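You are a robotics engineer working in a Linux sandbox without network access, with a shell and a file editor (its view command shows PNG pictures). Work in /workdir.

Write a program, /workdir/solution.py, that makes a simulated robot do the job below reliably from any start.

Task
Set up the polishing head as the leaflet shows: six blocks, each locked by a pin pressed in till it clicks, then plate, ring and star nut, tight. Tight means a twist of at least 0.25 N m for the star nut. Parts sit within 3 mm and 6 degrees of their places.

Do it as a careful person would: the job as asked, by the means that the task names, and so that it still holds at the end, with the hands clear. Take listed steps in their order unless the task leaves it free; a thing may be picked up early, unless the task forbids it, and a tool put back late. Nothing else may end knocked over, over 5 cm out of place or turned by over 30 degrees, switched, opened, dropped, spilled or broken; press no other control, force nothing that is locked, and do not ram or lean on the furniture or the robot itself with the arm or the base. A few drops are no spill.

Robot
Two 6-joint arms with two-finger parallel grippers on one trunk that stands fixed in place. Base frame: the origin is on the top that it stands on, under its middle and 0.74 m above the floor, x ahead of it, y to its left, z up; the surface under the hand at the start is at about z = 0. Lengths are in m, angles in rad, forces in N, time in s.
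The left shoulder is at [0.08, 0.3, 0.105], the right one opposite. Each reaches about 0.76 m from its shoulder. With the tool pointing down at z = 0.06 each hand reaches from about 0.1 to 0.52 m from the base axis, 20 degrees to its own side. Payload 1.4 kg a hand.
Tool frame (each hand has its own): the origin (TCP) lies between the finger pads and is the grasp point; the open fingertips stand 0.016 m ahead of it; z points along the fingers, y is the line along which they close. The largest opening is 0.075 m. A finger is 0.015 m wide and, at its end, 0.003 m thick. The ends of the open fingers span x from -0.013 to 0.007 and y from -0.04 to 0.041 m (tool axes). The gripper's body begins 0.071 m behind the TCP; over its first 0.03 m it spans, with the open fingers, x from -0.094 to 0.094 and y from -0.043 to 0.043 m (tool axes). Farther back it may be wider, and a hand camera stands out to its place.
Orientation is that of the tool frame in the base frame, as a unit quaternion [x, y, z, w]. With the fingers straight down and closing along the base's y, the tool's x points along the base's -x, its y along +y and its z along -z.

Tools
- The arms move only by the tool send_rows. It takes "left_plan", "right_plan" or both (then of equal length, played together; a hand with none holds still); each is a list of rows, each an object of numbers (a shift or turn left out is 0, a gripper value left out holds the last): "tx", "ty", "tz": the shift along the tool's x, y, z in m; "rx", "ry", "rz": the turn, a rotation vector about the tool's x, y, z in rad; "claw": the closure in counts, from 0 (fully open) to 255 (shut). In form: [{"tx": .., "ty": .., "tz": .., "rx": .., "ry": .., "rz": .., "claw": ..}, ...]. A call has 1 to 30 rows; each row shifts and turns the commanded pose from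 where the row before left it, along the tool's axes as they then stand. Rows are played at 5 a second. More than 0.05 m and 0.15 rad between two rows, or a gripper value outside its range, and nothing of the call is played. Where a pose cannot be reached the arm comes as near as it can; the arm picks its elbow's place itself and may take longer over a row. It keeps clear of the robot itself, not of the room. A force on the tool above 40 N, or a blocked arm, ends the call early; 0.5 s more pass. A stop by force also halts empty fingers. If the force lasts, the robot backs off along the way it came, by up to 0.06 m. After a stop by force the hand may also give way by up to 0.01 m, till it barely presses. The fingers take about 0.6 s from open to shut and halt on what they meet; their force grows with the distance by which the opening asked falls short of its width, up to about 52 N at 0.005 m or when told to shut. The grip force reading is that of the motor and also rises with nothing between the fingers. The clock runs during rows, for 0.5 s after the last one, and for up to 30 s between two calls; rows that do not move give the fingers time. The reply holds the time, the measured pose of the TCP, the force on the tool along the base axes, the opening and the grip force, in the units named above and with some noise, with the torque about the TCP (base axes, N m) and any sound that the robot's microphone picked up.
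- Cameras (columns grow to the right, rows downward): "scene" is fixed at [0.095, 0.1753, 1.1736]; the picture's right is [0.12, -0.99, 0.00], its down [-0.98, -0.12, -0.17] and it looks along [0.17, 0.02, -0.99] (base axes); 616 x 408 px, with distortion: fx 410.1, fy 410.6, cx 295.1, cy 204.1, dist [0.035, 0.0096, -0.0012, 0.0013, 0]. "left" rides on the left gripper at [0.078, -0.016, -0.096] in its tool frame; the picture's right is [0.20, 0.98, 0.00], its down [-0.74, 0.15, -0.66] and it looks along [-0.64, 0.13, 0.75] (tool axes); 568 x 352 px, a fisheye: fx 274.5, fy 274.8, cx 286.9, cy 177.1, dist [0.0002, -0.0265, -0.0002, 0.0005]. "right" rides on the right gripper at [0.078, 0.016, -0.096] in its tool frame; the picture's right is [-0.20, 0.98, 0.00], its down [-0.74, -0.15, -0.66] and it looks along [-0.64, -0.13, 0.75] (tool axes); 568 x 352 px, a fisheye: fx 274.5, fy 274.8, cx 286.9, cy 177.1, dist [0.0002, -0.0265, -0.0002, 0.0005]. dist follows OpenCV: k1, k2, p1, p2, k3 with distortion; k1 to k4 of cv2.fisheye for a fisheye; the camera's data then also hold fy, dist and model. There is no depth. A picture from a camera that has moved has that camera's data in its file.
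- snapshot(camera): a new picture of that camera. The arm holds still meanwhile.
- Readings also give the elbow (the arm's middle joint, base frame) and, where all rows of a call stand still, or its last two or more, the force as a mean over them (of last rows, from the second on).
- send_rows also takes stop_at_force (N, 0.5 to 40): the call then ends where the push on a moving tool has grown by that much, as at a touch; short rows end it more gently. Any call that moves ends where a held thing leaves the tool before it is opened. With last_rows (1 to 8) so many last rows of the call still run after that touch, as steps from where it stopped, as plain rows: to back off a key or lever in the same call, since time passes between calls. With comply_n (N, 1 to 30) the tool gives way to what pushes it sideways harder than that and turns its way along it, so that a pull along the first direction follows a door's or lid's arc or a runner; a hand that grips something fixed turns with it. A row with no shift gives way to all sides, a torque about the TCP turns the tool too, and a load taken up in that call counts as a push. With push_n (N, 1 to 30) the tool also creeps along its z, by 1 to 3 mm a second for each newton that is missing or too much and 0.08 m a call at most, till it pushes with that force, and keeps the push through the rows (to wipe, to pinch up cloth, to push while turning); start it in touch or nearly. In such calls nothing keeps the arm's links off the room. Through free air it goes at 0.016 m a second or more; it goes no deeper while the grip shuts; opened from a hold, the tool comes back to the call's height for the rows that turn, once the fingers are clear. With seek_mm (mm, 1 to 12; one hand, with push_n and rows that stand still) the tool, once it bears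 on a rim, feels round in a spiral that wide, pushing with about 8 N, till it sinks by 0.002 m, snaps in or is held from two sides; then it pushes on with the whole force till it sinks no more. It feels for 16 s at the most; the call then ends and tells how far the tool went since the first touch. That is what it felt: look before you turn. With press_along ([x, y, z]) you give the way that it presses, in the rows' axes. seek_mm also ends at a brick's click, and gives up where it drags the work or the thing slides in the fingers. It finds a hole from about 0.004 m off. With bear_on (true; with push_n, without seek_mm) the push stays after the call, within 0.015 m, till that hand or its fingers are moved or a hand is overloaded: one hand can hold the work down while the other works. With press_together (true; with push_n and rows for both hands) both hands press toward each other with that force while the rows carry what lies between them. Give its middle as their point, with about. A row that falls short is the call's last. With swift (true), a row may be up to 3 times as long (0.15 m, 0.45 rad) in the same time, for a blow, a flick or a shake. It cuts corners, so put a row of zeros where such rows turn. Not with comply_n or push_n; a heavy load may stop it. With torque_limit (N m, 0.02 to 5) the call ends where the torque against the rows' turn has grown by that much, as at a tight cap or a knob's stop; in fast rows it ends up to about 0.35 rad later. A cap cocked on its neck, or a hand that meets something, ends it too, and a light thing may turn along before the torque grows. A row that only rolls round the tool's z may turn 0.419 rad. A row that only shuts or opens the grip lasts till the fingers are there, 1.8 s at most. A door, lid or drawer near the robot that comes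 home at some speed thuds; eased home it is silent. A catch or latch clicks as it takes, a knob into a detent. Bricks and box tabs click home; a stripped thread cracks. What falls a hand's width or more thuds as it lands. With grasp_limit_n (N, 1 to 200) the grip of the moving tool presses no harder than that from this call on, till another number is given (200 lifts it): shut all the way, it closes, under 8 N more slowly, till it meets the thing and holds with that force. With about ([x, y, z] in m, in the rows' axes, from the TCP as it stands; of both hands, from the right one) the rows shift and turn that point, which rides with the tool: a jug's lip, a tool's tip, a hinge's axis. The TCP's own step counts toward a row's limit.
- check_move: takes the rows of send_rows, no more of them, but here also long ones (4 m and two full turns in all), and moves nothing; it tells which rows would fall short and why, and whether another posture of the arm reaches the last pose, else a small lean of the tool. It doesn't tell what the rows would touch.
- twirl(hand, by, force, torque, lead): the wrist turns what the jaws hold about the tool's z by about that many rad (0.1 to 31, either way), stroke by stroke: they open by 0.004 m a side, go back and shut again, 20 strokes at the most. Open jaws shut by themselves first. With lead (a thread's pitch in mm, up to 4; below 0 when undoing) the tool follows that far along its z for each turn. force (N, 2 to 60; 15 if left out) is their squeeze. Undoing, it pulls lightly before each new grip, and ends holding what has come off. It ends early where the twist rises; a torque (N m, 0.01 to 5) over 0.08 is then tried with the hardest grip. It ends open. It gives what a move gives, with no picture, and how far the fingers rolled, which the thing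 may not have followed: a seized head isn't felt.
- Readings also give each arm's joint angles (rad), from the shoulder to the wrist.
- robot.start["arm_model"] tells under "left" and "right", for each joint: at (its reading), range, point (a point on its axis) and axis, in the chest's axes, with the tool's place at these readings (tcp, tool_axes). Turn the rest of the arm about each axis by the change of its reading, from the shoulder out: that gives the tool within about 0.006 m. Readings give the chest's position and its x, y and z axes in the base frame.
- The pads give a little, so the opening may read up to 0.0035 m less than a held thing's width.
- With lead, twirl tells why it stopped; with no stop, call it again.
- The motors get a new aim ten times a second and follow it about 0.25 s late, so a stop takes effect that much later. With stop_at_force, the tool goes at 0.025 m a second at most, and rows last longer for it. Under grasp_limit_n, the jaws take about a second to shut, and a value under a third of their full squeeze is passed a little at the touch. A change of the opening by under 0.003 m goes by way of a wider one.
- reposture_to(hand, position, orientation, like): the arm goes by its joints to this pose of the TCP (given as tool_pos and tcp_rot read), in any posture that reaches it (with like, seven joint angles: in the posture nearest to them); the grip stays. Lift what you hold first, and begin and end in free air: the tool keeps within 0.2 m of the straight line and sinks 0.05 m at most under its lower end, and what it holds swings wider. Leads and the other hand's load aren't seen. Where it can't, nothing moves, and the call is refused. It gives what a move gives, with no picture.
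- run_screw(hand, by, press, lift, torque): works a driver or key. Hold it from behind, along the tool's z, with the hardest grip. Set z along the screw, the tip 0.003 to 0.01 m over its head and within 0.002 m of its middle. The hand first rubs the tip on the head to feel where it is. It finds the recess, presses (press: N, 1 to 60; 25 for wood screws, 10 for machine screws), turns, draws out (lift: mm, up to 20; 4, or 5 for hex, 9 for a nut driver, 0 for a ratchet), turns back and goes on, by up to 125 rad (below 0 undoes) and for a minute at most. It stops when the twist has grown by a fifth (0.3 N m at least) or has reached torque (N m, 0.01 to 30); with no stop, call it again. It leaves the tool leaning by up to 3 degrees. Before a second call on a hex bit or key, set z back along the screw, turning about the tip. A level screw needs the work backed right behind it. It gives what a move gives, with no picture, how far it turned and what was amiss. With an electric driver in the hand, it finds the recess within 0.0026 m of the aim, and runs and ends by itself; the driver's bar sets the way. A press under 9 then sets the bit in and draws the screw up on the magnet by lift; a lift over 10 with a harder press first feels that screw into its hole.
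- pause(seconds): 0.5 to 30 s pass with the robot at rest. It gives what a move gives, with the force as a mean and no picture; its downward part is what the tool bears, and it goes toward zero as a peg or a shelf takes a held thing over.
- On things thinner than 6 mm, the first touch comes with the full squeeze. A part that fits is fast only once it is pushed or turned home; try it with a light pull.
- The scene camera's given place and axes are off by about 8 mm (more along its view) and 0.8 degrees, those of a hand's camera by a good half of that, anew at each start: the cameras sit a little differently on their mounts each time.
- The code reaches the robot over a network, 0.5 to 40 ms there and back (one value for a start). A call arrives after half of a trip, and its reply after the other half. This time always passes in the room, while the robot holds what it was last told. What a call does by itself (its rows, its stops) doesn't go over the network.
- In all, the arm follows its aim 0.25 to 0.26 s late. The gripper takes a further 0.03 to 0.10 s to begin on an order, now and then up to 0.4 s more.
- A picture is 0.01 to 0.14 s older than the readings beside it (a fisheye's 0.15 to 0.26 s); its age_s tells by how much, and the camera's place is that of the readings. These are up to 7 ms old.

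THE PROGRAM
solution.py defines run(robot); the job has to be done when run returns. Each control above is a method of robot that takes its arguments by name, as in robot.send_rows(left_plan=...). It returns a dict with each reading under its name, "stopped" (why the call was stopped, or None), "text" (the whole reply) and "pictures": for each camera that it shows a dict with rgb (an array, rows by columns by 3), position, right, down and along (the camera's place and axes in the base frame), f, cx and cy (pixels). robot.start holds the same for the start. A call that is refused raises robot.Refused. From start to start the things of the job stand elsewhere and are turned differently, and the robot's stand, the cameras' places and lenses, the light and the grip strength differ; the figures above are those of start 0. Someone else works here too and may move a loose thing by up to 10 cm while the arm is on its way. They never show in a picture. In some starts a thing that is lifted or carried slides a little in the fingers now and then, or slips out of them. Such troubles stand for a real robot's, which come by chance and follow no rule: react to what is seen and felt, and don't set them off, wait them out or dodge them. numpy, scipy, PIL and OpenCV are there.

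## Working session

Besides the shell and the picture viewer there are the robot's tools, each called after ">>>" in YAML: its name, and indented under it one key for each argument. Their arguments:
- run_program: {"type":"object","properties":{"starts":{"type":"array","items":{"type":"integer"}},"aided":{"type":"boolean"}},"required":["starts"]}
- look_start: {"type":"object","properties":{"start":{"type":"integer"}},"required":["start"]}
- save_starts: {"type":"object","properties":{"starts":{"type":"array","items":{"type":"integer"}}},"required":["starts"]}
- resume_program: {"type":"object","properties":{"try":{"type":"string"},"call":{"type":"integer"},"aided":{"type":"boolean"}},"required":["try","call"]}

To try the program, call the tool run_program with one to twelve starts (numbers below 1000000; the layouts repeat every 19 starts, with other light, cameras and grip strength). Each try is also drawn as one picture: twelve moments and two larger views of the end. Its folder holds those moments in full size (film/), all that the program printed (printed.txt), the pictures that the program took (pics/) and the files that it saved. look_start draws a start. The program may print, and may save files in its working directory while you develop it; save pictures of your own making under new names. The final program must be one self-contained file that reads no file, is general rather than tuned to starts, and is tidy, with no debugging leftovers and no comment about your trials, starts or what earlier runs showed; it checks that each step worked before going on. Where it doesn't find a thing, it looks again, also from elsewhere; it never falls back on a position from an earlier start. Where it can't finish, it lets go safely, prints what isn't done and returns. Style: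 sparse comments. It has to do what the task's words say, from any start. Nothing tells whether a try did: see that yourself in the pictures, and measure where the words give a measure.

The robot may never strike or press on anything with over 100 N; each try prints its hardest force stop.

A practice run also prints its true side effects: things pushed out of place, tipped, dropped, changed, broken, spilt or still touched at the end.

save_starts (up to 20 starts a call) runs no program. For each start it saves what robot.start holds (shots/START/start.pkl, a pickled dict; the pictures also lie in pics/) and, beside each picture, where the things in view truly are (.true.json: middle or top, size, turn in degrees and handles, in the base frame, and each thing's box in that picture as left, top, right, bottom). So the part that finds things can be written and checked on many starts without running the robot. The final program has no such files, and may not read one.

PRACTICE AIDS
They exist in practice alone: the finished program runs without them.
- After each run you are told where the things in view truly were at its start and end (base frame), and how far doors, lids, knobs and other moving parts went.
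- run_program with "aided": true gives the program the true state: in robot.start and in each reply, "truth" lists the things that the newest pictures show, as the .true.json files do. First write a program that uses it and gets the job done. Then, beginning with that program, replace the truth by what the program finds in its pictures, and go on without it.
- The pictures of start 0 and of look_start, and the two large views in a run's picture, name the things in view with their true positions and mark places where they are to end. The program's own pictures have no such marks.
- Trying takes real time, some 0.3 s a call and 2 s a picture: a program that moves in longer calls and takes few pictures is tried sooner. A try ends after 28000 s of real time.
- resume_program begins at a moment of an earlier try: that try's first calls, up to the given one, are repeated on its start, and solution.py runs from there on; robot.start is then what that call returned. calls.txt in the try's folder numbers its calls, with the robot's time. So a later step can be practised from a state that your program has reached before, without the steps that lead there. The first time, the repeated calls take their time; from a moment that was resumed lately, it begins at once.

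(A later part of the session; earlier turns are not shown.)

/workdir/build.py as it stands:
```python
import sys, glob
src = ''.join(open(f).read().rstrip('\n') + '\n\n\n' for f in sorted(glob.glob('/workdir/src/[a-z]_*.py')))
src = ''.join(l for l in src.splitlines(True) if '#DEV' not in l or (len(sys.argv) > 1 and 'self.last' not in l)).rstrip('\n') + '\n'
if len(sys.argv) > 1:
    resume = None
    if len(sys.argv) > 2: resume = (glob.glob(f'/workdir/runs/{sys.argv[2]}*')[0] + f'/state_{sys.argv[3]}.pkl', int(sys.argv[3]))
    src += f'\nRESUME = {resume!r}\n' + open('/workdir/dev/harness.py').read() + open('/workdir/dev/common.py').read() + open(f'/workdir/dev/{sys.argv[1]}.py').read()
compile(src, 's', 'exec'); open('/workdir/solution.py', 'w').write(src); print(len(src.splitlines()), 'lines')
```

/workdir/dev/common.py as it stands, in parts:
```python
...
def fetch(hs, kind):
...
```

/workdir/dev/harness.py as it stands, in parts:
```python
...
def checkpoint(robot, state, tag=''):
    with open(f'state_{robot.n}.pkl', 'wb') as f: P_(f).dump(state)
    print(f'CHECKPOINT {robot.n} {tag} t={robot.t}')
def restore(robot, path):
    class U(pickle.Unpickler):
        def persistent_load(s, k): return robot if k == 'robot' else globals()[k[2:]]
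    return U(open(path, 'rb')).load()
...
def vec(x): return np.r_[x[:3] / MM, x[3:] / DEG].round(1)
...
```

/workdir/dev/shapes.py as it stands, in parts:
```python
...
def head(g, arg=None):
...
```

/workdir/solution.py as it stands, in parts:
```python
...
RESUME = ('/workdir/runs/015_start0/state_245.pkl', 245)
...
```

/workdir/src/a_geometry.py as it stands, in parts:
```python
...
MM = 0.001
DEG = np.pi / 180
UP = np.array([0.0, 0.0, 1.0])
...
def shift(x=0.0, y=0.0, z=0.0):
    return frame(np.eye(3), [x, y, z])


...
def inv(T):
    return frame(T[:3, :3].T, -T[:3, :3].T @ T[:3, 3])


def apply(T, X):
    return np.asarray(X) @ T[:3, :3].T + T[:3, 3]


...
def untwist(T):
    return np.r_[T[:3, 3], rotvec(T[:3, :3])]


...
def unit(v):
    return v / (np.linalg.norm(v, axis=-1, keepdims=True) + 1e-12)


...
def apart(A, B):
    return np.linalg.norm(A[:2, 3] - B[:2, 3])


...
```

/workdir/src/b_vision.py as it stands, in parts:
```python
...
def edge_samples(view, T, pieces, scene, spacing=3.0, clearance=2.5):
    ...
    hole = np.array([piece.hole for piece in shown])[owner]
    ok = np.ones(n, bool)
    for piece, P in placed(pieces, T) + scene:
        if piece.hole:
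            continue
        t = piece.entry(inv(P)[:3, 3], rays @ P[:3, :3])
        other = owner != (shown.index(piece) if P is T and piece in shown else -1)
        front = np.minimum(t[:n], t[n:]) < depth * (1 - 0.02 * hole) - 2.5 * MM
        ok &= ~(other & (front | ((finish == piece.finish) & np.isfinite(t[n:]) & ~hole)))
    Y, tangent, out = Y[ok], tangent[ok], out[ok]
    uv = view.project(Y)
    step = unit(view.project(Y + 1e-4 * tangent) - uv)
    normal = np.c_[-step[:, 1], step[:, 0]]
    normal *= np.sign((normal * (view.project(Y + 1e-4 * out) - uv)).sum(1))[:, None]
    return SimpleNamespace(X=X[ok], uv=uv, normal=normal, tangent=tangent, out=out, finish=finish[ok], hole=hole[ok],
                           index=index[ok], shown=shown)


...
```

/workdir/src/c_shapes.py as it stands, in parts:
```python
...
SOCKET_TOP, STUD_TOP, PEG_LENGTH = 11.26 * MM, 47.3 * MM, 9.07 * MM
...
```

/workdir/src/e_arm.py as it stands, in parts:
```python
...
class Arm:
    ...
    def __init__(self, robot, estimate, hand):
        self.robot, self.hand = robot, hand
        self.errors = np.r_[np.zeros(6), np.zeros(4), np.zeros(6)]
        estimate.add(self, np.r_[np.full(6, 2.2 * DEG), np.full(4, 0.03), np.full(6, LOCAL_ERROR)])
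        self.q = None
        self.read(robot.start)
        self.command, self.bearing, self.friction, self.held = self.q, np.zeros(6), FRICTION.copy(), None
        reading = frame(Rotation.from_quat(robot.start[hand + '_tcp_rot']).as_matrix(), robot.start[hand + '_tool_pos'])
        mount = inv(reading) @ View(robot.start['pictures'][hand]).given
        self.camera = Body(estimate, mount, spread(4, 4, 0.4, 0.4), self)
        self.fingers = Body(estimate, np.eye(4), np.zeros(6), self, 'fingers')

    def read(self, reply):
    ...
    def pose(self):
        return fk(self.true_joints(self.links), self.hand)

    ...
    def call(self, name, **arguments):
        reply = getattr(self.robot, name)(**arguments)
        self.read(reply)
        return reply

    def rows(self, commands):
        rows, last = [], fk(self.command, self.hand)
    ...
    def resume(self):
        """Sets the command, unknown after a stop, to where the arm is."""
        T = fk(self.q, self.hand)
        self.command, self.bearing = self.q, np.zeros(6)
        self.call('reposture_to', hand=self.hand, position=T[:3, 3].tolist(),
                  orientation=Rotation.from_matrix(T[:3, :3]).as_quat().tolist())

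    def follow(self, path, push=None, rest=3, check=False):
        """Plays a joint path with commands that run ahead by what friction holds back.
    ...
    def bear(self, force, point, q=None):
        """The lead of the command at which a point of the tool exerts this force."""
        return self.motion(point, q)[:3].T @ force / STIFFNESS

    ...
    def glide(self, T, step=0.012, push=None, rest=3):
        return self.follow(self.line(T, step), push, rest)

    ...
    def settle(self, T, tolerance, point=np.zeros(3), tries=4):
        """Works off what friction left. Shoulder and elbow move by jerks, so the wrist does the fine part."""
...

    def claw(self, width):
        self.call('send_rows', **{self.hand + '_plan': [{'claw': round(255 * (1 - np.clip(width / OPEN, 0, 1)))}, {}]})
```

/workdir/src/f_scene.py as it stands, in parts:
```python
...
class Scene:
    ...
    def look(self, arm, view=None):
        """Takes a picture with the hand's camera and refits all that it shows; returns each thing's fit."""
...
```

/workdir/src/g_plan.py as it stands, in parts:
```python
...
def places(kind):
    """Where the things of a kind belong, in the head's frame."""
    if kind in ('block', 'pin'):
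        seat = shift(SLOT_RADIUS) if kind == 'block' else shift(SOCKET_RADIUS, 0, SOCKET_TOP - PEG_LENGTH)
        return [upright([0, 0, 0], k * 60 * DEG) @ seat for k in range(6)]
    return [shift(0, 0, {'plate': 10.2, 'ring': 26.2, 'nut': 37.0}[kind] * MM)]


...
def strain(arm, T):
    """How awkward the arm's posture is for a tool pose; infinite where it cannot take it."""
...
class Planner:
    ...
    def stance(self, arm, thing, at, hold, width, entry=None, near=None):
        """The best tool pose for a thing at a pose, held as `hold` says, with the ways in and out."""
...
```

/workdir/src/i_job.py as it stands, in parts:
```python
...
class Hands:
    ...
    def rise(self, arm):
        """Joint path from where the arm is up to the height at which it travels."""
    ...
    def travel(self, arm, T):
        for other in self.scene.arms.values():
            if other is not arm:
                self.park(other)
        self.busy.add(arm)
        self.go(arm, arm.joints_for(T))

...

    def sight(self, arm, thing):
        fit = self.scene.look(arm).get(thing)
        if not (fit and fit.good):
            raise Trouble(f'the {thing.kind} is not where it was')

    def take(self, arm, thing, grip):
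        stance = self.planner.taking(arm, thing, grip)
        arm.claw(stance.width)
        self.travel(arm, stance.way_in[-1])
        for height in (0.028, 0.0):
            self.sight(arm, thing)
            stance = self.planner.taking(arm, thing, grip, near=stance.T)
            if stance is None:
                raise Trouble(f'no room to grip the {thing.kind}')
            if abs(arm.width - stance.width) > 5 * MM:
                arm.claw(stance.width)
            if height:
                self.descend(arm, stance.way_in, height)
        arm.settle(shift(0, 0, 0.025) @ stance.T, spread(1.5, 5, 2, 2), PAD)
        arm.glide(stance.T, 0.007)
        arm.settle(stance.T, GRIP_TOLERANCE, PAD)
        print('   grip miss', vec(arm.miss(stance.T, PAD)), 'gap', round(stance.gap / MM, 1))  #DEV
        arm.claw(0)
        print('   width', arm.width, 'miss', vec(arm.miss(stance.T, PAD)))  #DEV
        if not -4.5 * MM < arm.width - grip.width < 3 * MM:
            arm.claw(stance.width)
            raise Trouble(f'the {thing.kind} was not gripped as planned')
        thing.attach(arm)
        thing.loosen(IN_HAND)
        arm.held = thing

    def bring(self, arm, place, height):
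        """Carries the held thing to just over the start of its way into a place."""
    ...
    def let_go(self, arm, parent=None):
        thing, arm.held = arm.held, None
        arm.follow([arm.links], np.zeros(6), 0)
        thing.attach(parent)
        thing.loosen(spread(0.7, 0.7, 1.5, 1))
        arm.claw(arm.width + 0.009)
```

>>> resume_program:
  try: "runs/015_start0"
  call: 245
  aided: true

```text
start 0: the program ran to its end; ended at 426 s after 61 calls; force stops 0; side effects: ph pin5 is still touched; picture: runs/016_start0/film.png
truly, at the start (base frame, m): polishing head middle [0.336, 0.141, 0.04], turned -85.0 degrees; abrasive block middle [0.255, 0.341, 0.029], turned 178.0 degrees; abrasive block middle [0.133, 0.468, 0.029], turned 149.0 degrees; abrasive block middle [0.264, 0.606, 0.029], turned 96.0 degrees; abrasive block middle [0.408, 0.356, 0.029], turned 40.0 degrees; abrasive block middle [0.347, 0.472, 0.029], turned -40.0 degrees; abrasive block middle [0.462, 0.475, 0.029], turned 94.0 degrees; clamp plate middle [0.438, -0.139, 0.008], turned -13.0 degrees; water ring middle [0.468, -0.241, 0.006], turned -103.0 degrees; lock pin middle [0.179, -0.07, 0.021], turned -109.0 degrees; lock pin middle [0.161, -0.121, 0.021], turned -109.0 degrees; lock pin middle [0.292, -0.329, 0.017], turned -169.0 degrees; lock pin middle [0.23, -0.088, 0.021], turned -109.0 degrees; lock pin middle [0.212, -0.139, 0.021], turned -109.0 degrees; lock pin middle [0.315, -0.252, 0.017], turned 117.0 degrees; star nut middle [0.403, -0.335, 0.008], turned -25.0 degrees
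truly, at the end (base frame, m): polishing head middle [0.336, 0.141, 0.04], turned -85.0 degrees; abrasive block middle [0.262, 0.175, 0.061], turned 155.0 degrees; abrasive block middle [0.403, 0.187, 0.061], turned 35.0 degrees; abrasive block middle [0.41, 0.106, 0.061], turned -25.0 degrees; abrasive block middle [0.343, 0.059, 0.061], turned -86.0 degrees; abrasive block middle [0.269, 0.095, 0.061], turned -145.0 degrees; abrasive block middle [0.33, 0.222, 0.061], turned 95.0 degrees; clamp plate middle [0.438, -0.139, 0.008], turned -13.0 degrees; water ring middle [0.468, -0.241, 0.006], turned -103.0 degrees; lock pin middle [0.179, -0.07, 0.021], turned -109.0 degrees; lock pin middle [0.161, -0.121, 0.021], turned -109.0 degrees; lock pin middle [0.292, -0.329, 0.017], turned -169.0 degrees; lock pin middle [0.23, -0.088, 0.021], turned -109.0 degrees; lock pin middle [0.212, -0.139, 0.021], turned -109.0 degrees; lock pin middle [0.219, 0.194, 0.063], turned 155.0 degrees; star nut middle [0.403, -0.335, 0.008], turned -25.0 degrees
 seen 396.2 [ 1.8  2.   5.6  0.1 -0.2  0.3] lag [ 0.36  1.38 -1.3   0.66  0.31  0.27] F [-1.67 -8.99 -3.08]
   settled 402.0 [-1.9  0.5  1.7  0.5 -0.2  0.1] lag [-0.16  1.33 -0.62  0.69  0.37 -0.46] F [-1.95 -6.16 -2.02]
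  [285] look right 0.4s he0:0.40/1! pi14:0.88/0 bl5:0.92/2 bl1:0.84/0 bl4:1.00/1 bl2:0.81/0 bl3:0.92/0
   seen 402.0 [-1.3  1.4  0.8  0.7 -0.1  0.1] lag [-0.16  1.33 -0.62  0.69  0.37 -0.46] F [-1.95 -6.16 -2.02]
   down 404.2 [-0.5  1.   0.6 -0.1  0.5 -0. ] lag [ 0.23 -0.99  1.48 -1.68 -0.1  -0.53] F [2.   7.06 4.06]
  [287] look right 0.3s he0:0.47/1 pi14:0.93/0 bl5:0.91/1 bl1:0.83/1 bl4:1.00/1 bl2:0.86/0 bl3:0.83/0
   seen 404.2 [-1.5  0.7  0.  -0.   0.5 -0.2] lag [ 0.23 -0.99  1.48 -1.68 -0.1  -0.53] F [2.   7.06 4.06]
  [289] look right 0.5s he0:0.48/1 pi14:0.82/0 bl5:0.90/1 bl1:0.81/1 bl4:0.96/0 bl2:0.84/1 bl3:0.89/0
   seen 406.1 [-0.2  0.4  7.1  0.  -0.2 -0.1] lag [-0.34  0.97 -0.81  0.32  0.46  0.55] F [-2.33 -7.18 -2.88]
   settled 411.9 [-0.1 -1.9  1.   0.2  0.2  0.1] lag [-0.33  1.18 -0.81  0.81  0.64 -0.21] F [-1.45 -3.48 -0.71]
  [294] look right 0.5s he0:0.33/0! pi14:0.86/0 bl1:0.88/1 bl5:0.94/1 bl4:1.00/0 bl2:0.83/0 bl3:0.97/0
   seen 411.9 [ 0.3 -1.4  0.7  0.3  0.2 -0. ] lag [-0.33  1.18 -0.81  0.81  0.64 -0.21] F [-1.45 -3.48 -0.71]
   down 414.1 [-0.1 -1.3 -1.9 -0.3 -0.1 -0.2] lag [-0.26 -0.87  0.69 -0.76  0.56  0.43] F [1.34 7.53 3.4 ]
  [296] look right 0.5s he0:0.29/0! pi14:0.88/0 bl5:0.94/1 bl1:0.88/1 bl4:1.00/0 bl2:0.74/0 bl3:0.67/0
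   seen 414.1 [ 0.4 -1.2 -1.9 -0.3 -0.  -0. ] lag [-0.26 -0.87  0.69 -0.76  0.56  0.43] F [1.34 7.53 3.4 ]
  [298] look right 0.5s he0:0.39/1! pi14:0.81/0 bl5:0.94/1 bl1:0.84/0 bl4:1.00/0 bl2:0.83/0 bl3:0.94/0
   seen 416.2 [-0.9 -0.2  2.7  0.  -0.1  0.1] lag [-0.11  1.63 -1.92  1.17  0.34  0.2 ] F [-2.27 -7.43 -2.49]
   settled 422.0 [0.1 1.5 1.4 0.8 0.2 0.4] lag [ 0.22  1.46 -0.33  0.74 -0.1  -0.42] F [-0.98 -3.52 -0.22]
  [303] look right 0.4s he0:0.38/2! pi14:0.87/0 bl5:0.92/1 bl1:0.86/1 bl4:1.00/1 bl2:0.89/0 bl3:0.97/0
   seen 422.0 [-0.9  1.9  0.6  0.9  0.2  0.2] lag [ 0.22  1.46 -0.33  0.74 -0.1  -0.42] F [-0.98 -3.52 -0.22]
   down 424.2 [ 0.5 -1.  -0.5 -0.3 -0.1 -0. ] lag [ 0.48 -1.09  1.35 -1.19 -0.65 -0.52] F [2.06 6.28 2.38]
  [305] look right 0.4s he0:0.33/1! pi14:0.84/0 bl5:0.94/1 bl1:0.82/0 bl4:1.00/0 bl2:0.83/0 bl3:0.86/0
   seen 424.2 [ 0.4 -1.3  0.5 -0.5 -0.1 -0. ] lag [ 0.48 -1.09  1.35 -1.19 -0.65 -0.52] F [2.06 6.28 2.38]
END calls 306 sim 426.2 real 155 waiting 145
```

```bash
cd /workdir && cut -c1-150 runs/016_start0/printed.txt
```

```text
  [250] look right 0.7s he0:0.53/2 pi14:0.64/0 bl5:0.89/1 bl1:0.94/0 bl6:1.00/0 bl4:0.94/0 bl2:0.81/1 bl3:0.95/1
CHECKPOINT 252  t=365.4
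hold [ -0.5  -0.1   0.3  -0.3  -1.3 109.8] q [ 74.43  42.91  55.18  55.29 -13.99 -24.58]
  [253] look right 0.3s he0:0.45/1 pi14:0.91/0 bl1:0.86/1 bl5:0.94/1 bl4:0.92/1 bl2:0.78/0 bl3:0.83/1
   seen 365.4 [-0.7  0.3  0.1  0.5  0.2 -0. ] lag [-0.21 -1.67  1.23 -1.1  -0.26 -0.57] F [1.53 8.11 2.12]
   settled 371.1 [ 0.9 -1.1 -0.4  0.2 -0.2  0.1] lag [ 0.42 -1.39  0.48  0.97 -0.58  0.03] F [1.6  4.75 0.33]
  [258] look right 0.5s he0:0.47/1 pi14:0.88/0 bl1:0.87/1 bl5:0.92/1 bl4:0.96/1 bl2:0.78/0 bl3:0.86/0
   seen 371.1 [ 0.5 -1.  -0.2  0.1 -0.1 -0.4] lag [ 0.42 -1.39  0.48  0.97 -0.58  0.03] F [1.6  4.75 0.33]
   down 373.2 [ 0.3 -1.2 -0.7 -0.6 -0.1 -0.1] lag [ 0.37 -0.78  0.71 -0.62 -0.15  0.67] F [1.93 8.07 3.6 ]
  [260] look right 0.4s he0:0.32/1! pi14:0.88/0 bl1:0.82/1 bl5:0.95/1 bl4:1.00/0 bl2:0.72/0 bl3:0.80/1
   seen 373.2 [ 0.7 -1.  -1.1 -0.6 -0.  -0.2] lag [ 0.37 -0.78  0.71 -0.62 -0.15  0.67] F [1.93 8.07 3.6 ]
  [262] look right 0.3s he0:0.45/1 pi14:0.79/0 bl5:0.90/1 bl1:0.81/1 bl4:0.84/0 bl2:0.86/0 bl3:0.80/0
   seen 375.2 [-1.8 -0.2  7.2 -0.4  0.1  0.2] lag [-0.18  1.17 -1.36  0.86  0.53  0.33] F [-2.28 -7.54 -2.93]
   settled 380.9 [ 0.1 -1.5  3.4 -0.1 -0.2  0.5] lag [-0.19  1.35 -0.81  1.02 -0.69 -0.58] F [-1.04 -3.55 -0.43]
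  [267] look right 0.4s he0:0.39/1! pi14:0.84/0 bl1:0.84/1 bl5:0.94/0 bl4:1.00/1 bl2:0.81/0 bl3:0.94/0
   seen 380.9 [ 0.5 -1.1  2.7  0.  -0.3  0.4] lag [-0.19  1.35 -0.81  1.02 -0.69 -0.58] F [-1.04 -3.55 -0.43]
   down 383.3 [ 1.6 -1.6 -0.9 -0.4 -0.   0.3] lag [ 0.46 -1.17  1.4  -1.08 -0.7  -0.8 ] F [2.   6.66 1.74]
  [269] look right 0.5s he0:0.35/2! pi14:0.93/0 bl1:0.86/2 bl5:0.94/1 bl4:1.00/0 bl2:0.81/0 bl3:0.94/0
   seen 383.3 [ 0.8 -0.9 -2.  -0.1 -0.   0.2] lag [ 0.46 -1.17  1.4  -1.08 -0.7  -0.8 ] F [2.   6.66 1.74]
  [271] look right 0.5s he0:0.43/1! pi14:0.86/0 bl1:0.88/1 bl5:0.95/0 bl4:1.00/1 bl2:0.86/0 bl3:0.94/0
   seen 385.6 [ 2.1 -0.3  5.1 -0.1  0.1 -0.2] lag [ 0.37 -0.54 -1.09  0.65 -0.4  -0.54] F [-0.04 -3.47 -2.78]
   settled 391.5 [-0.2  0.3  4.6  0.1 -0.1 -0.6] lag [-0.22  1.49 -1.14  0.76  0.38 -0.58] F [-1.23 -3.32 -0.75]
  [276] look right 0.5s he0:0.45/2! pi14:0.88/0 bl1:0.80/1 bl5:0.94/1 bl4:0.93/0 bl2:0.81/0 bl3:0.91/0
   seen 391.5 [-0.8  0.4  4.8  0.1 -0.1 -0.8] lag [-0.22  1.49 -1.14  0.76  0.38 -0.58] F [-1.23 -3.32 -0.75]
   down 394.1 [ 0.3  1.9  0.2 -0.2 -0.1 -0. ] lag [ 0.46 -0.75  0.97 -1.31  0.56  0.51] F [2.38 7.23 3.95]
  [278] look right 0.4s he0:0.39/1! pi14:0.88/0 bl5:0.84/1 bl1:0.83/1 bl4:1.00/0 bl2:0.83/0 bl3:0.84/0
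   seen 394.1 [-0.5  1.4  0.4 -0.3  0.  -0.1] lag [ 0.46 -0.75  0.97 -1.31  0.56  0.51] F [2.38 7.23 3.95]
  [280] look right 0.5s he0:0.44/1! pi14:0.82/0 bl5:0.86/1 bl1:0.88/0 bl4:0.92/0 bl2:0.85/0 bl3:0.86/0
   seen 396.2 [ 1.8  2.   5.6  0.1 -0.2  0.3] lag [ 0.36  1.38 -1.3   0.66  0.31  0.27] F [-1.67 -8.99 -3.08]
   settled 402.0 [-1.9  0.5  1.7  0.5 -0.2  0.1] lag [-0.16  1.33 -0.62  0.69  0.37 -0.46] F [-1.95 -6.16 -2.02]
  [285] look right 0.4s he0:0.40/1! pi14:0.88/0 bl5:0.92/2 bl1:0.84/0 bl4:1.00/1 bl2:0.81/0 bl3:0.92/0
   seen 402.0 [-1.3  1.4  0.8  0.7 -0.1  0.1] lag [-0.16  1.33 -0.62  0.69  0.37 -0.46] F [-1.95 -6.16 -2.02]
   down 404.2 [-0.5  1.   0.6 -0.1  0.5 -0. ] lag [ 0.23 -0.99  1.48 -1.68 -0.1  -0.53] F [2.   7.06 4.06]
  [287] look right 0.3s he0:0.47/1 pi14:0.93/0 bl5:0.91/1 bl1:0.83/1 bl4:1.00/1 bl2:0.86/0 bl3:0.83/0
   seen 404.2 [-1.5  0.7  0.  -0.   0.5 -0.2] lag [ 0.23 -0.99  1.48 -1.68 -0.1  -0.53] F [2.   7.06 4.06]
  [289] look right 0.5s he0:0.48/1 pi14:0.82/0 bl5:0.90/1 bl1:0.81/1 bl4:0.96/0 bl2:0.84/1 bl3:0.89/0
   seen 406.1 [-0.2  0.4  7.1  0.  -0.2 -0.1] lag [-0.34  0.97 -0.81  0.32  0.46  0.55] F [-2.33 -7.18 -2.88]
   settled 411.9 [-0.1 -1.9  1.   0.2  0.2  0.1] lag [-0.33  1.18 -0.81  0.81  0.64 -0.21] F [-1.45 -3.48 -0.71]
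  [294] look right 0.5s he0:0.33/0! pi14:0.86/0 bl1:0.88/1 bl5:0.94/1 bl4:1.00/0 bl2:0.83/0 bl3:0.97/0
   seen 411.9 [ 0.3 -1.4  0.7  0.3  0.2 -0. ] lag [-0.33  1.18 -0.81  0.81  0.64 -0.21] F [-1.45 -3.48 -0.71]
   down 414.1 [-0.1 -1.3 -1.9 -0.3 -0.1 -0.2] lag [-0.26 -0.87  0.69 -0.76  0.56  0.43] F [1.34 7.53 3.4 ]
  [296] look right 0.5s he0:0.29/0! pi14:0.88/0 bl5:0.94/1 bl1:0.88/1 bl4:1.00/0 bl2:0.74/0 bl3:0.67/0
   seen 414.1 [ 0.4 -1.2 -1.9 -0.3 -0.  -0. ] lag [-0.26 -0.87  0.69 -0.76  0.56  0.43] F [1.34 7.53 3.4 ]
  [298] look right 0.5s he0:0.39/1! pi14:0.81/0 bl5:0.94/1 bl1:0.84/0 bl4:1.00/0 bl2:0.83/0 bl3:0.94/0
   seen 416.2 [-0.9 -0.2  2.7  0.  -0.1  0.1] lag [-0.11  1.63 -1.92  1.17  0.34  0.2 ] F [-2.27 -7.43 -2.49]
   settled 422.0 [0.1 1.5 1.4 0.8 0.2 0.4] lag [ 0.22  1.46 -0.33  0.74 -0.1  -0.42] F [-0.98 -3.52 -0.22]
  [303] look right 0.4s he0:0.38/2! pi14:0.87/0 bl5:0.92/1 bl1:0.86/1 bl4:1.00/1 bl2:0.89/0 bl3:0.97/0
   seen 422.0 [-0.9  1.9  0.6  0.9  0.2  0.2] lag [ 0.22  1.46 -0.33  0.74 -0.1  -0.42] F [-0.98 -3.52 -0.22]
   down 424.2 [ 0.5 -1.  -0.5 -0.3 -0.1 -0. ] lag [ 0.48 -1.09  1.35 -1.19 -0.65 -0.52] F [2.06 6.28 2.38]
  [305] look right 0.4s he0:0.33/1! pi14:0.84/0 bl5:0.94/1 bl1:0.82/0 bl4:1.00/0 bl2:0.83/0 bl3:0.86/0
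   seen 424.2 [ 0.4 -1.3  0.5 -0.5 -0.1 -0. ] lag [ 0.48 -1.09  1.35 -1.19 -0.65 -0.52] F [2.06 6.28 2.38]
END calls 306 sim 426.2 real 155 waiting 145
```

```bash
cd /workdir && python3 - <<'EOF'
import cv2
a=cv2.imread('runs/016_start0/fit_0296.jpg'); import glob
print(sorted(glob.glob('runs/016_start0/pics/*.png'))[-3:])
b=cv2.imread(sorted(glob.glob('runs/016_start0/pics/*.png'))[-4]); b=cv2.resize(b,None,fx=2,fy=2,interpolation=cv2.INTER_CUBIC)
import numpy as np
cv2.imwrite('v/a.png',cv2.resize(np.vstack([a[:520],b[:520]]),None,fx=1.4,fy=1.4))
EOF
```

```text
['runs/016_start0/pics/342_right.png', 'runs/016_start0/pics/347_right.png', 'runs/016_start0/pics/349_right.png']
```

View /workdir/v/a.png

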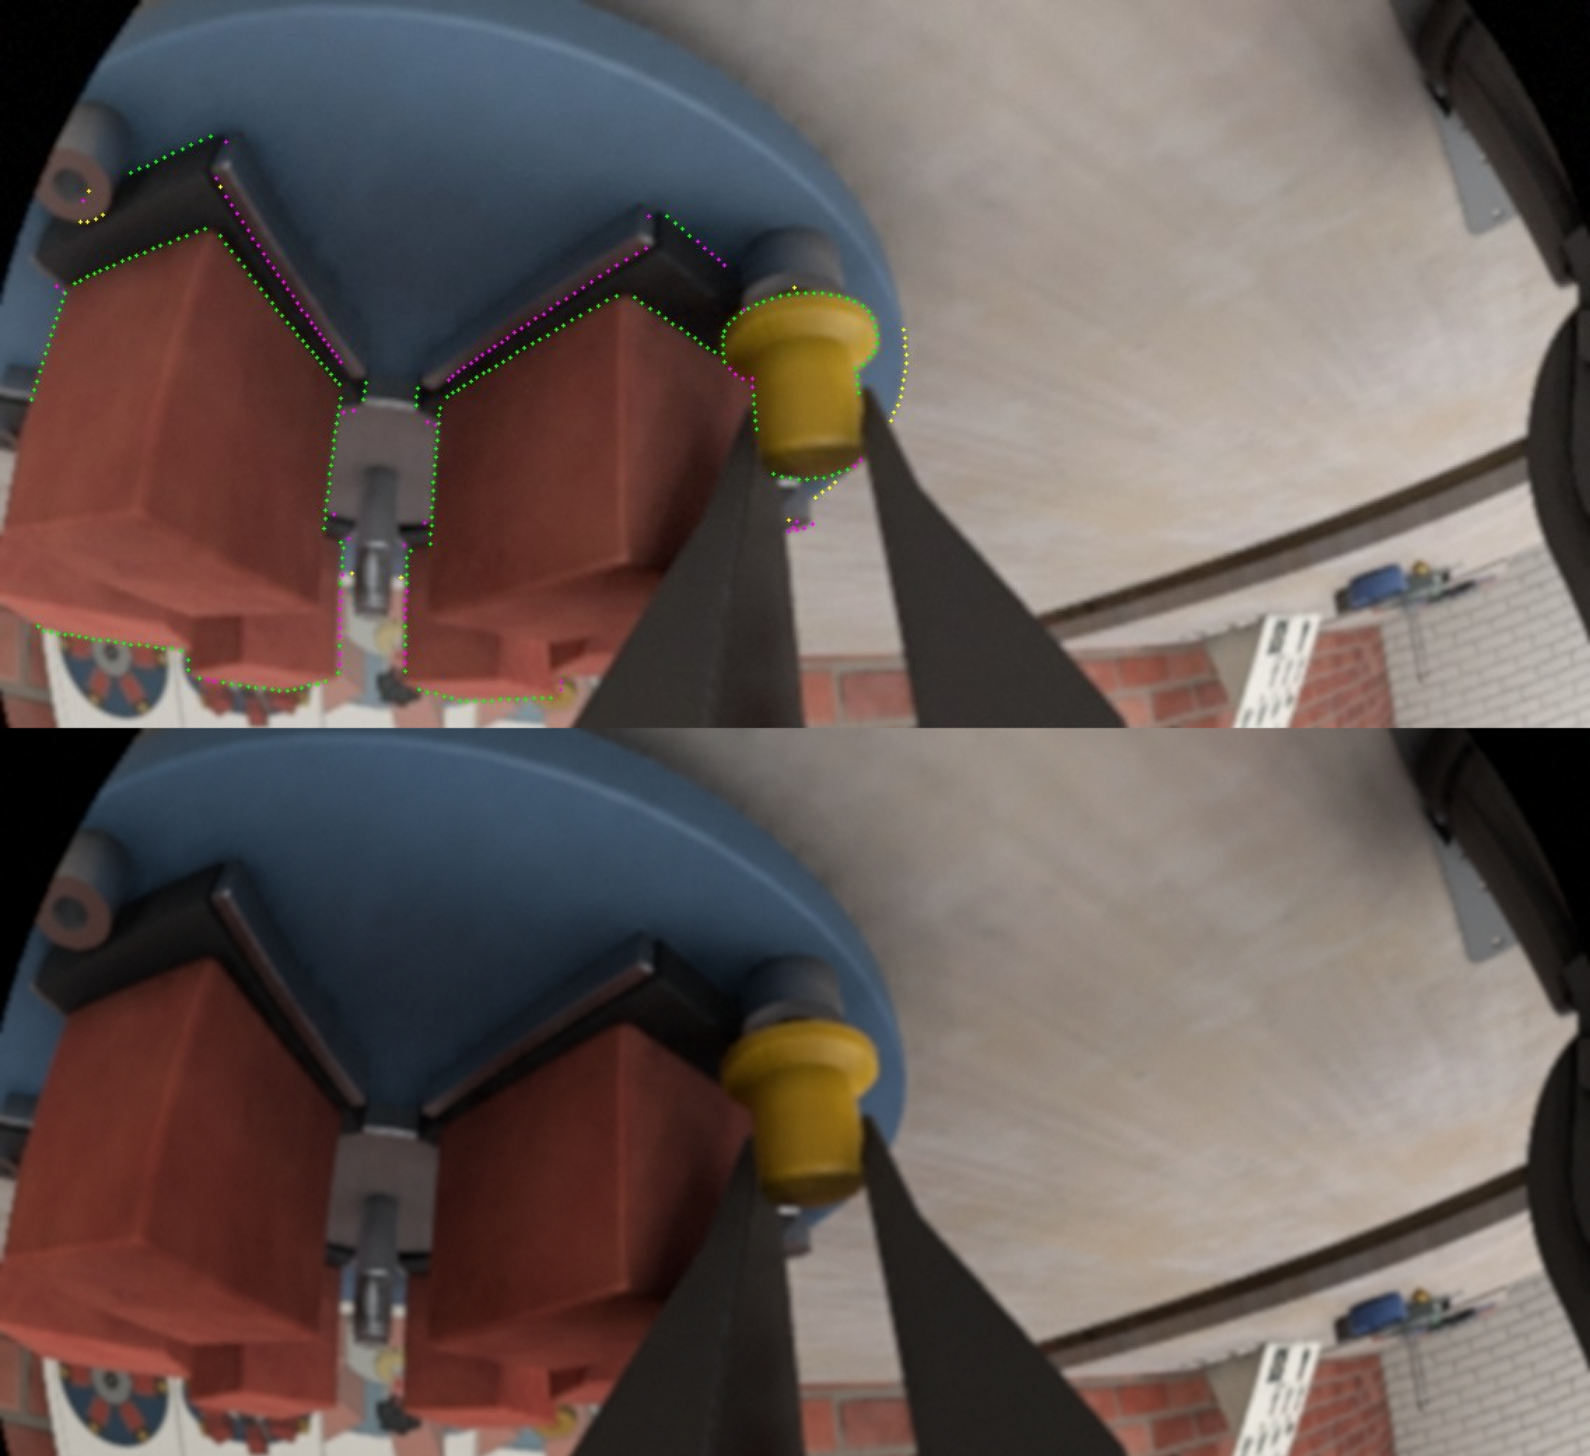

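```bash
cd /workdir && python3 - <<'EOF'
p='/workdir/src/b_vision.py'; s=open(p).read()
s=s.replace('''        ok &= ~(other & (front | ((finish == piece.finish) & np.isfinite(t[n:]) & ~hole)))
''','''        blends = (finish == piece.finish) | ((finish == 'steel') & (piece.finish != 'blue'))
        ok &= ~(other & (front | (blends & np.isfinite(t[n:]) & ~hole)))
''')
open(p,'w').write(s)
EOF
cat > dev/x9.py <<'EOF'
def main(robot):
    hs, m, slot = restore(robot, RESUME[0]); sc = hs.scene; arm = m.arm; t = m.thing
    def at(x, y, h): return sc.head.pose @ slot @ shift(x * MM, y * MM, PEG_LENGTH + h * MM) @ inv(t.T)
    def rel(tag): print('  ', tag, arm.robot.t, vec(untwist(inv(sc.head.pose @ slot @ shift(0, 0, PEG_LENGTH)) @ t.pose)), 'lag', (arm.command - arm.q) / DEG, 'F', arm.force, 'hold', vec(untwist(m.grip.T @ t.T)))
    for x, y in ((2, 0), (0, 2), (-2, -1)):
        sc.look(arm); rel('seen'); p = t.T[:3, 3]
        arm.settle(at(x, y, 1.), np.array([.7, .7, 1.5, 35, 35, 100]) * MM, p, 2); rel('settled')
        arm.call('send_rows', right_plan=[{}] * 3, push_n=9, seek_mm=4, press_along=(arm.pose[:3, :3].T @ -UP).tolist()); rel('seek')
        sc.look(arm); rel('seen')
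        arm.resume(); rel('resumed'); arm.glide(shift(0, 0, .012) @ arm.pose, .003, np.zeros(6)); arm.glide(at(0, 0, 4), .003)
EOF
python3 build.py x9 016 252
```

```text
1280 lines
```

>>> resume_program:
  try: "runs/016_start0"
  call: 252

```text
start 0: the program ran to its end; ended at 437 s after 23 calls; force stops 0; side effects: ph pin5 is still touched; ph block0 is still touched; picture: runs/017_start0/film.png
truly, at the start (base frame, m): polishing head middle [0.336, 0.141, 0.04], turned -85.0 degrees; abrasive block middle [0.255, 0.341, 0.029], turned 178.0 degrees; abrasive block middle [0.133, 0.468, 0.029], turned 149.0 degrees; abrasive block middle [0.264, 0.606, 0.029], turned 96.0 degrees; abrasive block middle [0.408, 0.356, 0.029], turned 40.0 degrees; abrasive block middle [0.347, 0.472, 0.029], turned -40.0 degrees; abrasive block middle [0.462, 0.475, 0.029], turned 94.0 degrees; clamp plate middle [0.438, -0.139, 0.008], turned -13.0 degrees; water ring middle [0.468, -0.241, 0.006], turned -103.0 degrees; lock pin middle [0.179, -0.07, 0.021], turned -109.0 degrees; lock pin middle [0.161, -0.121, 0.021], turned -109.0 degrees; lock pin middle [0.292, -0.329, 0.017], turned -169.0 degrees; lock pin middle [0.23, -0.088, 0.021], turned -109.0 degrees; lock pin middle [0.212, -0.139, 0.021], turned -109.0 degrees; lock pin middle [0.315, -0.252, 0.017], turned 117.0 degrees; star nut middle [0.403, -0.335, 0.008], turned -25.0 degrees
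truly, at the end (base frame, m): polishing head middle [0.336, 0.141, 0.04], turned -85.0 degrees; abrasive block middle [0.263, 0.175, 0.061], turned 154.0 degrees; abrasive block middle [0.403, 0.187, 0.061], turned 35.0 degrees; abrasive block middle [0.41, 0.106, 0.061], turned -25.0 degrees; abrasive block middle [0.343, 0.059, 0.061], turned -86.0 degrees; abrasive block middle [0.269, 0.095, 0.061], turned -145.0 degrees; abrasive block middle [0.33, 0.222, 0.061], turned 95.0 degrees; clamp plate middle [0.438, -0.139, 0.008], turned -13.0 degrees; water ring middle [0.468, -0.241, 0.006], turned -103.0 degrees; lock pin middle [0.292, -0.329, 0.017], turned -169.0 degrees; lock pin middle [0.23, -0.088, 0.021], turned -109.0 degrees; lock pin middle [0.212, -0.139, 0.021], turned -109.0 degrees; lock pin middle [0.219, 0.196, 0.05], turned 153.0 degrees; star nut middle [0.403, -0.335, 0.008], turned -25.0 degrees; pin holder middle [0.187, -0.13, 0.007], turned -109.0 degrees
/1 bl4:1.00/1 bl2:0.71/0 bl3:0.62/0
   seen 376.3 [-0.1 -1.6 -9.5 -2.2  1.2  0.3] lag [ 0.37  1.54 -6.85  6.23  0.34 -0.79] F [-0.27 -0.17  7.39] hold [ -0.9  -0.3   0.6  -1.4  -1.1 110. ]
   resumed 377.7 [ 1.3 -0.8 -8.7 -2.   1.2  0.3] lag [0. 0. 0. 0. 0. 0.] F [-1.5 -0.6 -1.7] hold [ -0.9  -0.3   0.6  -1.4  -1.1 110. ]
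  [260] look right 0.5s he0:0.74/1 pi14:0.98/0 bl1:0.80/2 bl5:0.84/1 bl4:0.81/1 bl2:0.74/0 bl3:0.74/0
   seen 381.9 [ 0.1 -0.9 -9.1  0.7  0.4  0.1] lag [-0.4  -0.22 -1.92  1.94  0.58 -0.66] F [-2.39 -8.06 -8.18] hold [ -1.   -0.4   0.6  -1.5  -0.9 109.9]
   settled 385.1 [-0.7 -0.7 -8.1  0.7  0.4 -0. ] lag [ 0.2  -2.25 -1.36  1.95  0.65 -0.44] F [ 0.83  2.23 -7.15] hold [ -1.   -0.4   0.6  -1.5  -0.9 109.9]
  [263] send_rows: the right tool went since the first touch: [0.0003, 0.0002, -0.0005]
   seek 404.2 [ -1.   -2.9 -11.4  -2.3   0.2   1.4] lag [ 0.26  1.25 -9.04  8.94  0.31 -1.93] F [-1.54 -2.27  8.73] hold [ -1.   -0.4   0.6  -1.5  -0.9 109.9]
  [264] look right 0.6s he0:0.81/1 pi14:1.00/0 bl5:0.90/2 bl1:0.74/1 bl4:1.00/0 bl2:0.82/0 bl3:0.59/0!
   seen 404.2 [-0.3 -1.9 -9.4 -2.1  0.4  1.6] lag [ 0.26  1.25 -9.04  8.94  0.31 -1.93] F [-1.54 -2.27  8.73] hold [ -1.2  -0.5   0.6  -1.4  -0.6 109.8]
   resumed 405.6 [ 0.4 -1.2 -6.3 -2.   0.5  1.6] lag [ 0.    0.11  0.11 -0.11  0.11 -0.11] F [0.2 2.1 2. ] hold [ -1.2  -0.5   0.6  -1.4  -0.6 109.8]
  [268] look right 0.5s he0:0.69/1 pi14:0.98/0 bl1:0.80/2 bl5:0.86/2 bl4:0.45/1! bl2:0.75/0 bl3:0.65/1
   seen 409.7 [ 0.1 -0.9 -8.9  0.8  0.6  0.8] lag [-0.51 -0.39 -2.33  2.42  0.3  -1.22] F [-2.49 -7.91 -8.42] hold [ -1.3  -0.5   0.6  -1.4  -0.3 110. ]
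   settled 412.9 [-0.3 -0.7 -8.3  0.8  0.4  0.6] lag [-0.6  -2.19 -1.62  1.66  0.46 -0.88] F [-0.86 -1.43 -8.2 ] hold [ -1.3  -0.5   0.6  -1.4  -0.3 110. ]
  [271] send_rows: the right tool went since the first touch: [0.0002, 0.0002, -0.0008]
   seek 431.8 [  1.2  -2.7 -10.8  -1.6   0.1   2.6] lag [-0.6   0.79 -8.09  7.68 -0.29 -2.65] F [-3.16 -2.22  8.85] hold [ -1.3  -0.5   0.6  -1.4  -0.3 110. ]
  [272] look right 0.5s he0:0.83/1 pi14:1.00/0 bl5:0.99/2 bl1:0.79/1 bl4:0.89/0 bl2:0.74/0 bl3:0.74/0
   seen 431.8 [-0.1 -1.8 -9.4 -1.4  0.2  2.8] lag [-0.6   0.79 -8.09  7.68 -0.29 -2.65] F [-3.16 -2.22  8.85] hold [ -1.4  -0.5   0.6  -1.2  -0.2 110.1]
   resumed 433.1 [-1.7 -1.1 -6.7 -1.3  0.2  2.8] lag [ 0.    0.11  0.06 -0.11 -0.06 -0.34] F [-2.  -0.5  0.3] hold [ -1.4  -0.5   0.6  -1.2  -0.2 110.1]
END calls 275 sim 437.0 real 147 waiting 143
```

```bash
cd /workdir && cut -c1-330 runs/017_start0/printed.txt | head -12
```

```text
  [253] look right 0.6s he0:0.71/1 pi14:0.91/0 bl1:0.82/1 bl5:0.90/1 bl4:0.92/1 bl2:0.78/0 bl3:0.83/0
   seen 365.4 [-0.8  0.3  0.3  0.4  0.1 -0. ] lag [-0.21 -1.67  1.23 -1.1  -0.26 -0.57] F [1.53 8.11 2.12] hold [ -0.7  -0.1   0.4  -0.8  -1.4 109.9]
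   settled 367.4 [2.2 0.2 0.4 0.1 0.3 0.3] lag [ 0.37 -0.92  0.37 -0.53 -0.41 -0.62] F [2.01 5.27 1.26] hold [ -0.7  -0.1   0.4  -0.8  -1.4 109.9]
  [255] send_rows: the right tool went since the first touch: [0.0, -0.0001, -0.0056] | heard: snap | stopped in row 3 (right hand): it sank and bears again, or is held from two sides; the commanded pose is now the measured one
   seek 376.3 [-0.1 -2.8 -9.7 -2.3  0.6  0.1] lag [ 0.37  1.54 -6.85  6.23  0.34 -0.79] F [-0.27 -0.17  7.39] hold [ -0.7  -0.1   0.4  -0.8  -1.4 109.9]
  [256] look right 0.6s he0:0.67/0 pi14:0.98/1 bl1:0.84/1 bl5:0.91/1 bl4:1.00/1 bl2:0.71/0 bl3:0.62/0
   seen 376.3 [-0.1 -1.6 -9.5 -2.2  1.2  0.3] lag [ 0.37  1.54 -6.85  6.23  0.34 -0.79] F [-0.27 -0.17  7.39] hold [ -0.9  -0.3   0.6  -1.4  -1.1 110. ]
   resumed 377.7 [ 1.3 -0.8 -8.7 -2.   1.2  0.3] lag [0. 0. 0. 0. 0. 0.] F [-1.5 -0.6 -1.7] hold [ -0.9  -0.3   0.6  -1.4  -1.1 110. ]
  [260] look right 0.5s he0:0.74/1 pi14:0.98/0 bl1:0.80/2 bl5:0.84/1 bl4:0.81/1 bl2:0.74/0 bl3:0.74/0
   seen 381.9 [ 0.1 -0.9 -9.1  0.7  0.4  0.1] lag [-0.4  -0.22 -1.92  1.94  0.58 -0.66] F [-2.39 -8.06 -8.18] hold [ -1.   -0.4   0.6  -1.5  -0.9 109.9]
   settled 385.1 [-0.7 -0.7 -8.1  0.7  0.4 -0. ] lag [ 0.2  -2.25 -1.36  1.95  0.65 -0.44] F [ 0.83  2.23 -7.15] hold [ -1.   -0.4   0.6  -1.5  -0.9 109.9]
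  [263] send_rows: the right tool went since the first touch: [0.0003, 0.0002, -0.0005]
```

```bash
cd /workdir && python3 - <<'EOF'
p='/workdir/src/e_arm.py'; s=open(p).read()
s=s.replace('''        self.call('reposture_to', hand=self.hand, position=T[:3, 3].tolist(),
''','''        self.call('reposture_to', hand=self.hand, position=T[:3, 3].tolist(), like=list(self.reply[self.hand + '_joint angles']),
''')
s=s.replace('''        self.read(reply)
        return reply
''','''        self.read(reply)
        self.snapped |= any('heard' in line and ('snap' in line or 'click' in line) for line in reply['text'].splitlines())
        return reply
''')
s=s.replace("        self.q = None\n","        self.q, self.snapped = None, False\n")
s=s.replace('''    def claw(self''','''    def press(self, force, **options):
        """Lets the robot push straight down by itself, then takes the command over again."""
        along = self.pose[:3, :3].T @ -UP
        self.call('send_rows', **{self.hand + '_plan': [{}] * 8}, push_n=force, press_along=along.tolist(), **options)
        self.resume()

    def claw(self''')
open(p,'w').write(s)
p='/workdir/src/i_job.py'; s=open(p).read()
s=s.replace('''    def sight(self''','''    def outlook(self, arm, way, point):
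        """A pose at or beside the top of a way from which the camera has a point well in view."""
        def cost(T):
            x, y, z = apply(inv(T @ arm.camera.T), point)
            return max(0.0, abs(np.arctan2(y, z)) - 24 * DEG) * 30 + 20 * apart(T, way[-1]) + strain(arm, T)
        back = unit(way[-1][:3, 0] * [1, 1, 0])
        return min((shift(*distance * back) @ way[-1] for distance in np.arange(6) * 0.02), key=cost)

    def sight(self''')
s=s.replace("        arm.claw(stance.width)\n        self.travel(arm, stance.way_in[-1])","        arm.claw(stance.width)\n        self.travel(arm, self.outlook(arm, stance.way_in, thing.pose[:3, 3]))")
open(p,'w').write(s)
EOF
cat >> dev/common.py <<'EOF'
def plug(hs, arm, place):
    sc, t = hs.scene, arm.held; seat = hs.bring(arm, place, 0.003); checkpoint(sc.robot, (hs, arm, seat))
    rim = PEG_LENGTH if t.kind == 'pin' else STUD_TOP - place[2, 3]
    def at(h): return sc.head.pose @ seat @ shift(0, 0, h) @ inv(t.T)
    def off(): return untwist(inv(sc.head.pose @ seat) @ t.pose)
    def rel(tag): print('  ', tag, arm.robot.t, vec(off()), 'lag', (arm.command - arm.q) / DEG, 'F', arm.force)
    arm.snapped = False
    for attempt in range(4):
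        sc.look(arm); rel('seen')
        arm.settle(at(rim + 2 * MM), np.array([.8, .8, 2, 25, 25, 100]) * MM, t.T[:3, 3], 2); rel('settled')
        arm.press(9, seek_mm=4); rel('seek'); sc.look(arm); rel('seen')
        if off()[2] < rim - 3 * MM: break
        arm.glide(at(rim + 4 * MM), .004)
    if t.kind == 'pin' and not arm.snapped: arm.press(20); rel('pressed')
    if t.kind in ('plate', 'ring'):
        arm.glide(at(0), .005, arm.bear(-3 * UP, t.T[:3, 3])); rel('down'); sc.look(arm); rel('seen')
    if t.kind == 'nut': return
    hs.let_go(arm, sc.head)
    arm.follow(hs.rise(arm)[:3]); sc.look(arm); print('  left', vec(off()), arm.snapped)
EOF
cat > dev/x10.py <<'EOF'
def main(robot):
    hs, m = restore(robot, RESUME[0]); sc = hs.scene
    for a in sc.arms.values(): a.snapped = False
    while m:
        plug(hs, m.arm, places('pin')[m.place]); m.thing.place = m.place; checkpoint(robot, hs)
        m = fetch(hs, 'pin')
    for kind in ('plate', 'ring', 'nut'):
        m = fetch(hs, kind); plug(hs, m.arm, places(kind)[0]); m.thing.place = 0; checkpoint(robot, hs)
EOF
python3 build.py x10 015 245
```

```text
1312 lines
```

>>> resume_program:
  try: "runs/015_start0"
  call: 245
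  aided: true

```text
start 0: the program ran to its end; ended at 905 s after 256 calls; force stops 0; side effects: none; picture: runs/018_start0/film.png
truly, at the start (base frame, m): polishing head middle [0.336, 0.141, 0.04], turned -85.0 degrees; abrasive block middle [0.255, 0.341, 0.029], turned 178.0 degrees; abrasive block middle [0.133, 0.468, 0.029], turned 149.0 degrees; abrasive block middle [0.264, 0.606, 0.029], turned 96.0 degrees; abrasive block middle [0.408, 0.356, 0.029], turned 40.0 degrees; abrasive block middle [0.347, 0.472, 0.029], turned -40.0 degrees; abrasive block middle [0.462, 0.475, 0.029], turned 94.0 degrees; clamp plate middle [0.438, -0.139, 0.008], turned -13.0 degrees; water ring middle [0.468, -0.241, 0.006], turned -103.0 degrees; lock pin middle [0.179, -0.07, 0.021], turned -109.0 degrees; lock pin middle [0.161, -0.121, 0.021], turned -109.0 degrees; lock pin middle [0.292, -0.329, 0.017], turned -169.0 degrees; lock pin middle [0.23, -0.088, 0.021], turned -109.0 degrees; lock pin middle [0.212, -0.139, 0.021], turned -109.0 degrees; lock pin middle [0.315, -0.252, 0.017], turned 117.0 degrees; star nut middle [0.403, -0.335, 0.008], turned -25.0 degrees
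truly, at the end (base frame, m): polishing head middle [0.336, 0.141, 0.04], turned -85.0 degrees; abrasive block middle [0.263, 0.175, 0.061], turned 155.0 degrees; abrasive block middle [0.403, 0.187, 0.061], turned 35.0 degrees; abrasive block middle [0.41, 0.106, 0.061], turned -25.0 degrees; abrasive block middle [0.343, 0.06, 0.061], turned -86.0 degrees; abrasive block middle [0.27, 0.094, 0.061], turned -145.0 degrees; abrasive block middle [0.33, 0.222, 0.061], turned 95.0 degrees; clamp plate middle [0.44, -0.146, 0.008], turned -12.0 degrees; water ring middle [0.468, -0.241, 0.006], turned -103.0 degrees; lock pin middle [0.363, 0.437, 0.012], turned -24.0 degrees; lock pin middle [0.347, 0.011, 0.051], turned -115.0 degrees; lock pin middle [0.23, 0.067, 0.05], turned -125.0 degrees; lock pin middle [0.443, 0.215, 0.051], turned -5.0 degrees; lock pin middle [0.454, 0.085, 0.05], turned -65.0 degrees; lock pin middle [0.138, 0.218, 0.012], turned -9.0 degrees; star nut middle [0.403, -0.335, 0.008], turned -25.0 degrees
-0.6 -0.5  0.1  0.1 -0.3 -0.4]
CHECKPOINT 439  t=813.3
  [444] look left 0.4s he0:0.93/1 pi12:0.93/1 bl2:1.00/1 bl6:0.98/1
CHECKPOINT 446  t=824.2
  [447] look left 0.5s he0:0.99/1 bl2:0.97/2 pi12:0.94/0 bl3:0.69/2 bl6:0.97/1
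   seen 824.2 [ 0.7  1.  21.  -0.1 -0.7  0.1] lag [-0.36 -0.79  0.96 -1.13  0.5   0.61] F [ 4.61 -0.4   1.27]
   settled 827.4 [-0.3  1.2  8.9  0.   0.6  0.1] lag [-0.44 -1.29 -0.02 -0.5   0.16  0.5 ] F [ 5.01 -0.59  0.82]
  [450] send_rows: the left tool went since the first touch: [-0.0005, 0.0001, -0.0046] | heard: snap | stopped in row 8 (left hand): it sank and bears again, or is held from two sides; the commanded pose is now the measured one
   seek 834.6 [ 1.1  1.2 -1.1 -0.  -1.7  0.1] lag [0. 0. 0. 0. 0. 0.] F [-0.7  0.   0.9]
  [452] look left 0.4s he0:0.73/3 bl2:0.81/3 bl3:0.75/3 bl6:0.79/2
   seen 834.6 [ 1.1  0.5 -0.3  0.  -1.8 -0.1] lag [0. 0. 0. 0. 0. 0.] F [-0.7  0.   0.9]
  [456] look left 0.5s he0:0.99/1 bl2:0.98/2 bl3:0.37/1! bl6:0.97/1 pi12:1.00/1
  left [ 1.1  0.7 -0.2 -0.8 -1.8 -0.1] True
CHECKPOINT 456  t=838.7
MOVE 7 [ 0.44 -0.14] right 0 tilt 29.99999999999999 0.0316 0.9s
  [462] look right 0.6s pi10:0.91/1 pl7:0.99/1 nu15:0.83/1 ri8:0.45/1! bl4:0.86/0 bl3:0.83/1 pi13:0.57/0! bl2:0.45/1!
  [465] look right 0.3s pl7:0.94/1 ri8:0.79/3 pi13:0.82/1 bl3:0.45/1!
   grip miss [-0.6  0.7 -0.6  0.2  0.1  0.1] gap 12.0
   width 0.0351 miss [-0.3 -1.4 -1.1 -0.3 -0.1 -0.1]
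TROUBLE the plate was not gripped as planned
MOVE 7 [ 0.44 -0.14] right 0 tilt 29.99999999999999 0.0316 0.9s
  [480] look right 0.5s pi10:0.97/1 pl7:1.00/3 nu15:0.17/0! ri8:0.27/1! bl4:0.86/1 bl3:0.89/0 pi13:0.57/0! bl2:0.71/0
  [483] look right 0.2s pl7:0.92/1 ri8:0.66/3 pi13:0.56/0! bl3:0.55/1!
   grip miss [-1.8  3.3  0.7  0.   0.1  0.3] gap 12.0
   width 0.0355 miss [-1.6  1.3  0.6 -0.1  0.1  0. ]
TROUBLE the plate was not gripped as planned
MOVE 7 [ 0.44 -0.14] right 0 tilt 29.99999999999999 0.0316 1.0s
  [498] look right 0.6s pi10:0.97/1 pl7:0.35/2! nu15:0.89/1 ri8:0.53/0! bl4:0.83/0 bl3:0.89/0 pi13:0.61/1 bl2:0.67/0
TROUBLE the plate is not where it was
Traceback (most recent call last):
  File "solution.py", line 1245, in run
    try: main(robot)
         ~~~~^^^^^^^
  File "solution.py", line 1312, in main
    m = fetch(hs, kind); plug(hs, m.arm, places(kind)[0]); m.thing.place = 0; checkpoint(robot, hs)
                                  ^^^^^
AttributeError: 'NoneType' object has no attribute 'arm'

END calls 501 sim 904.8 real 928 waiting 847
```

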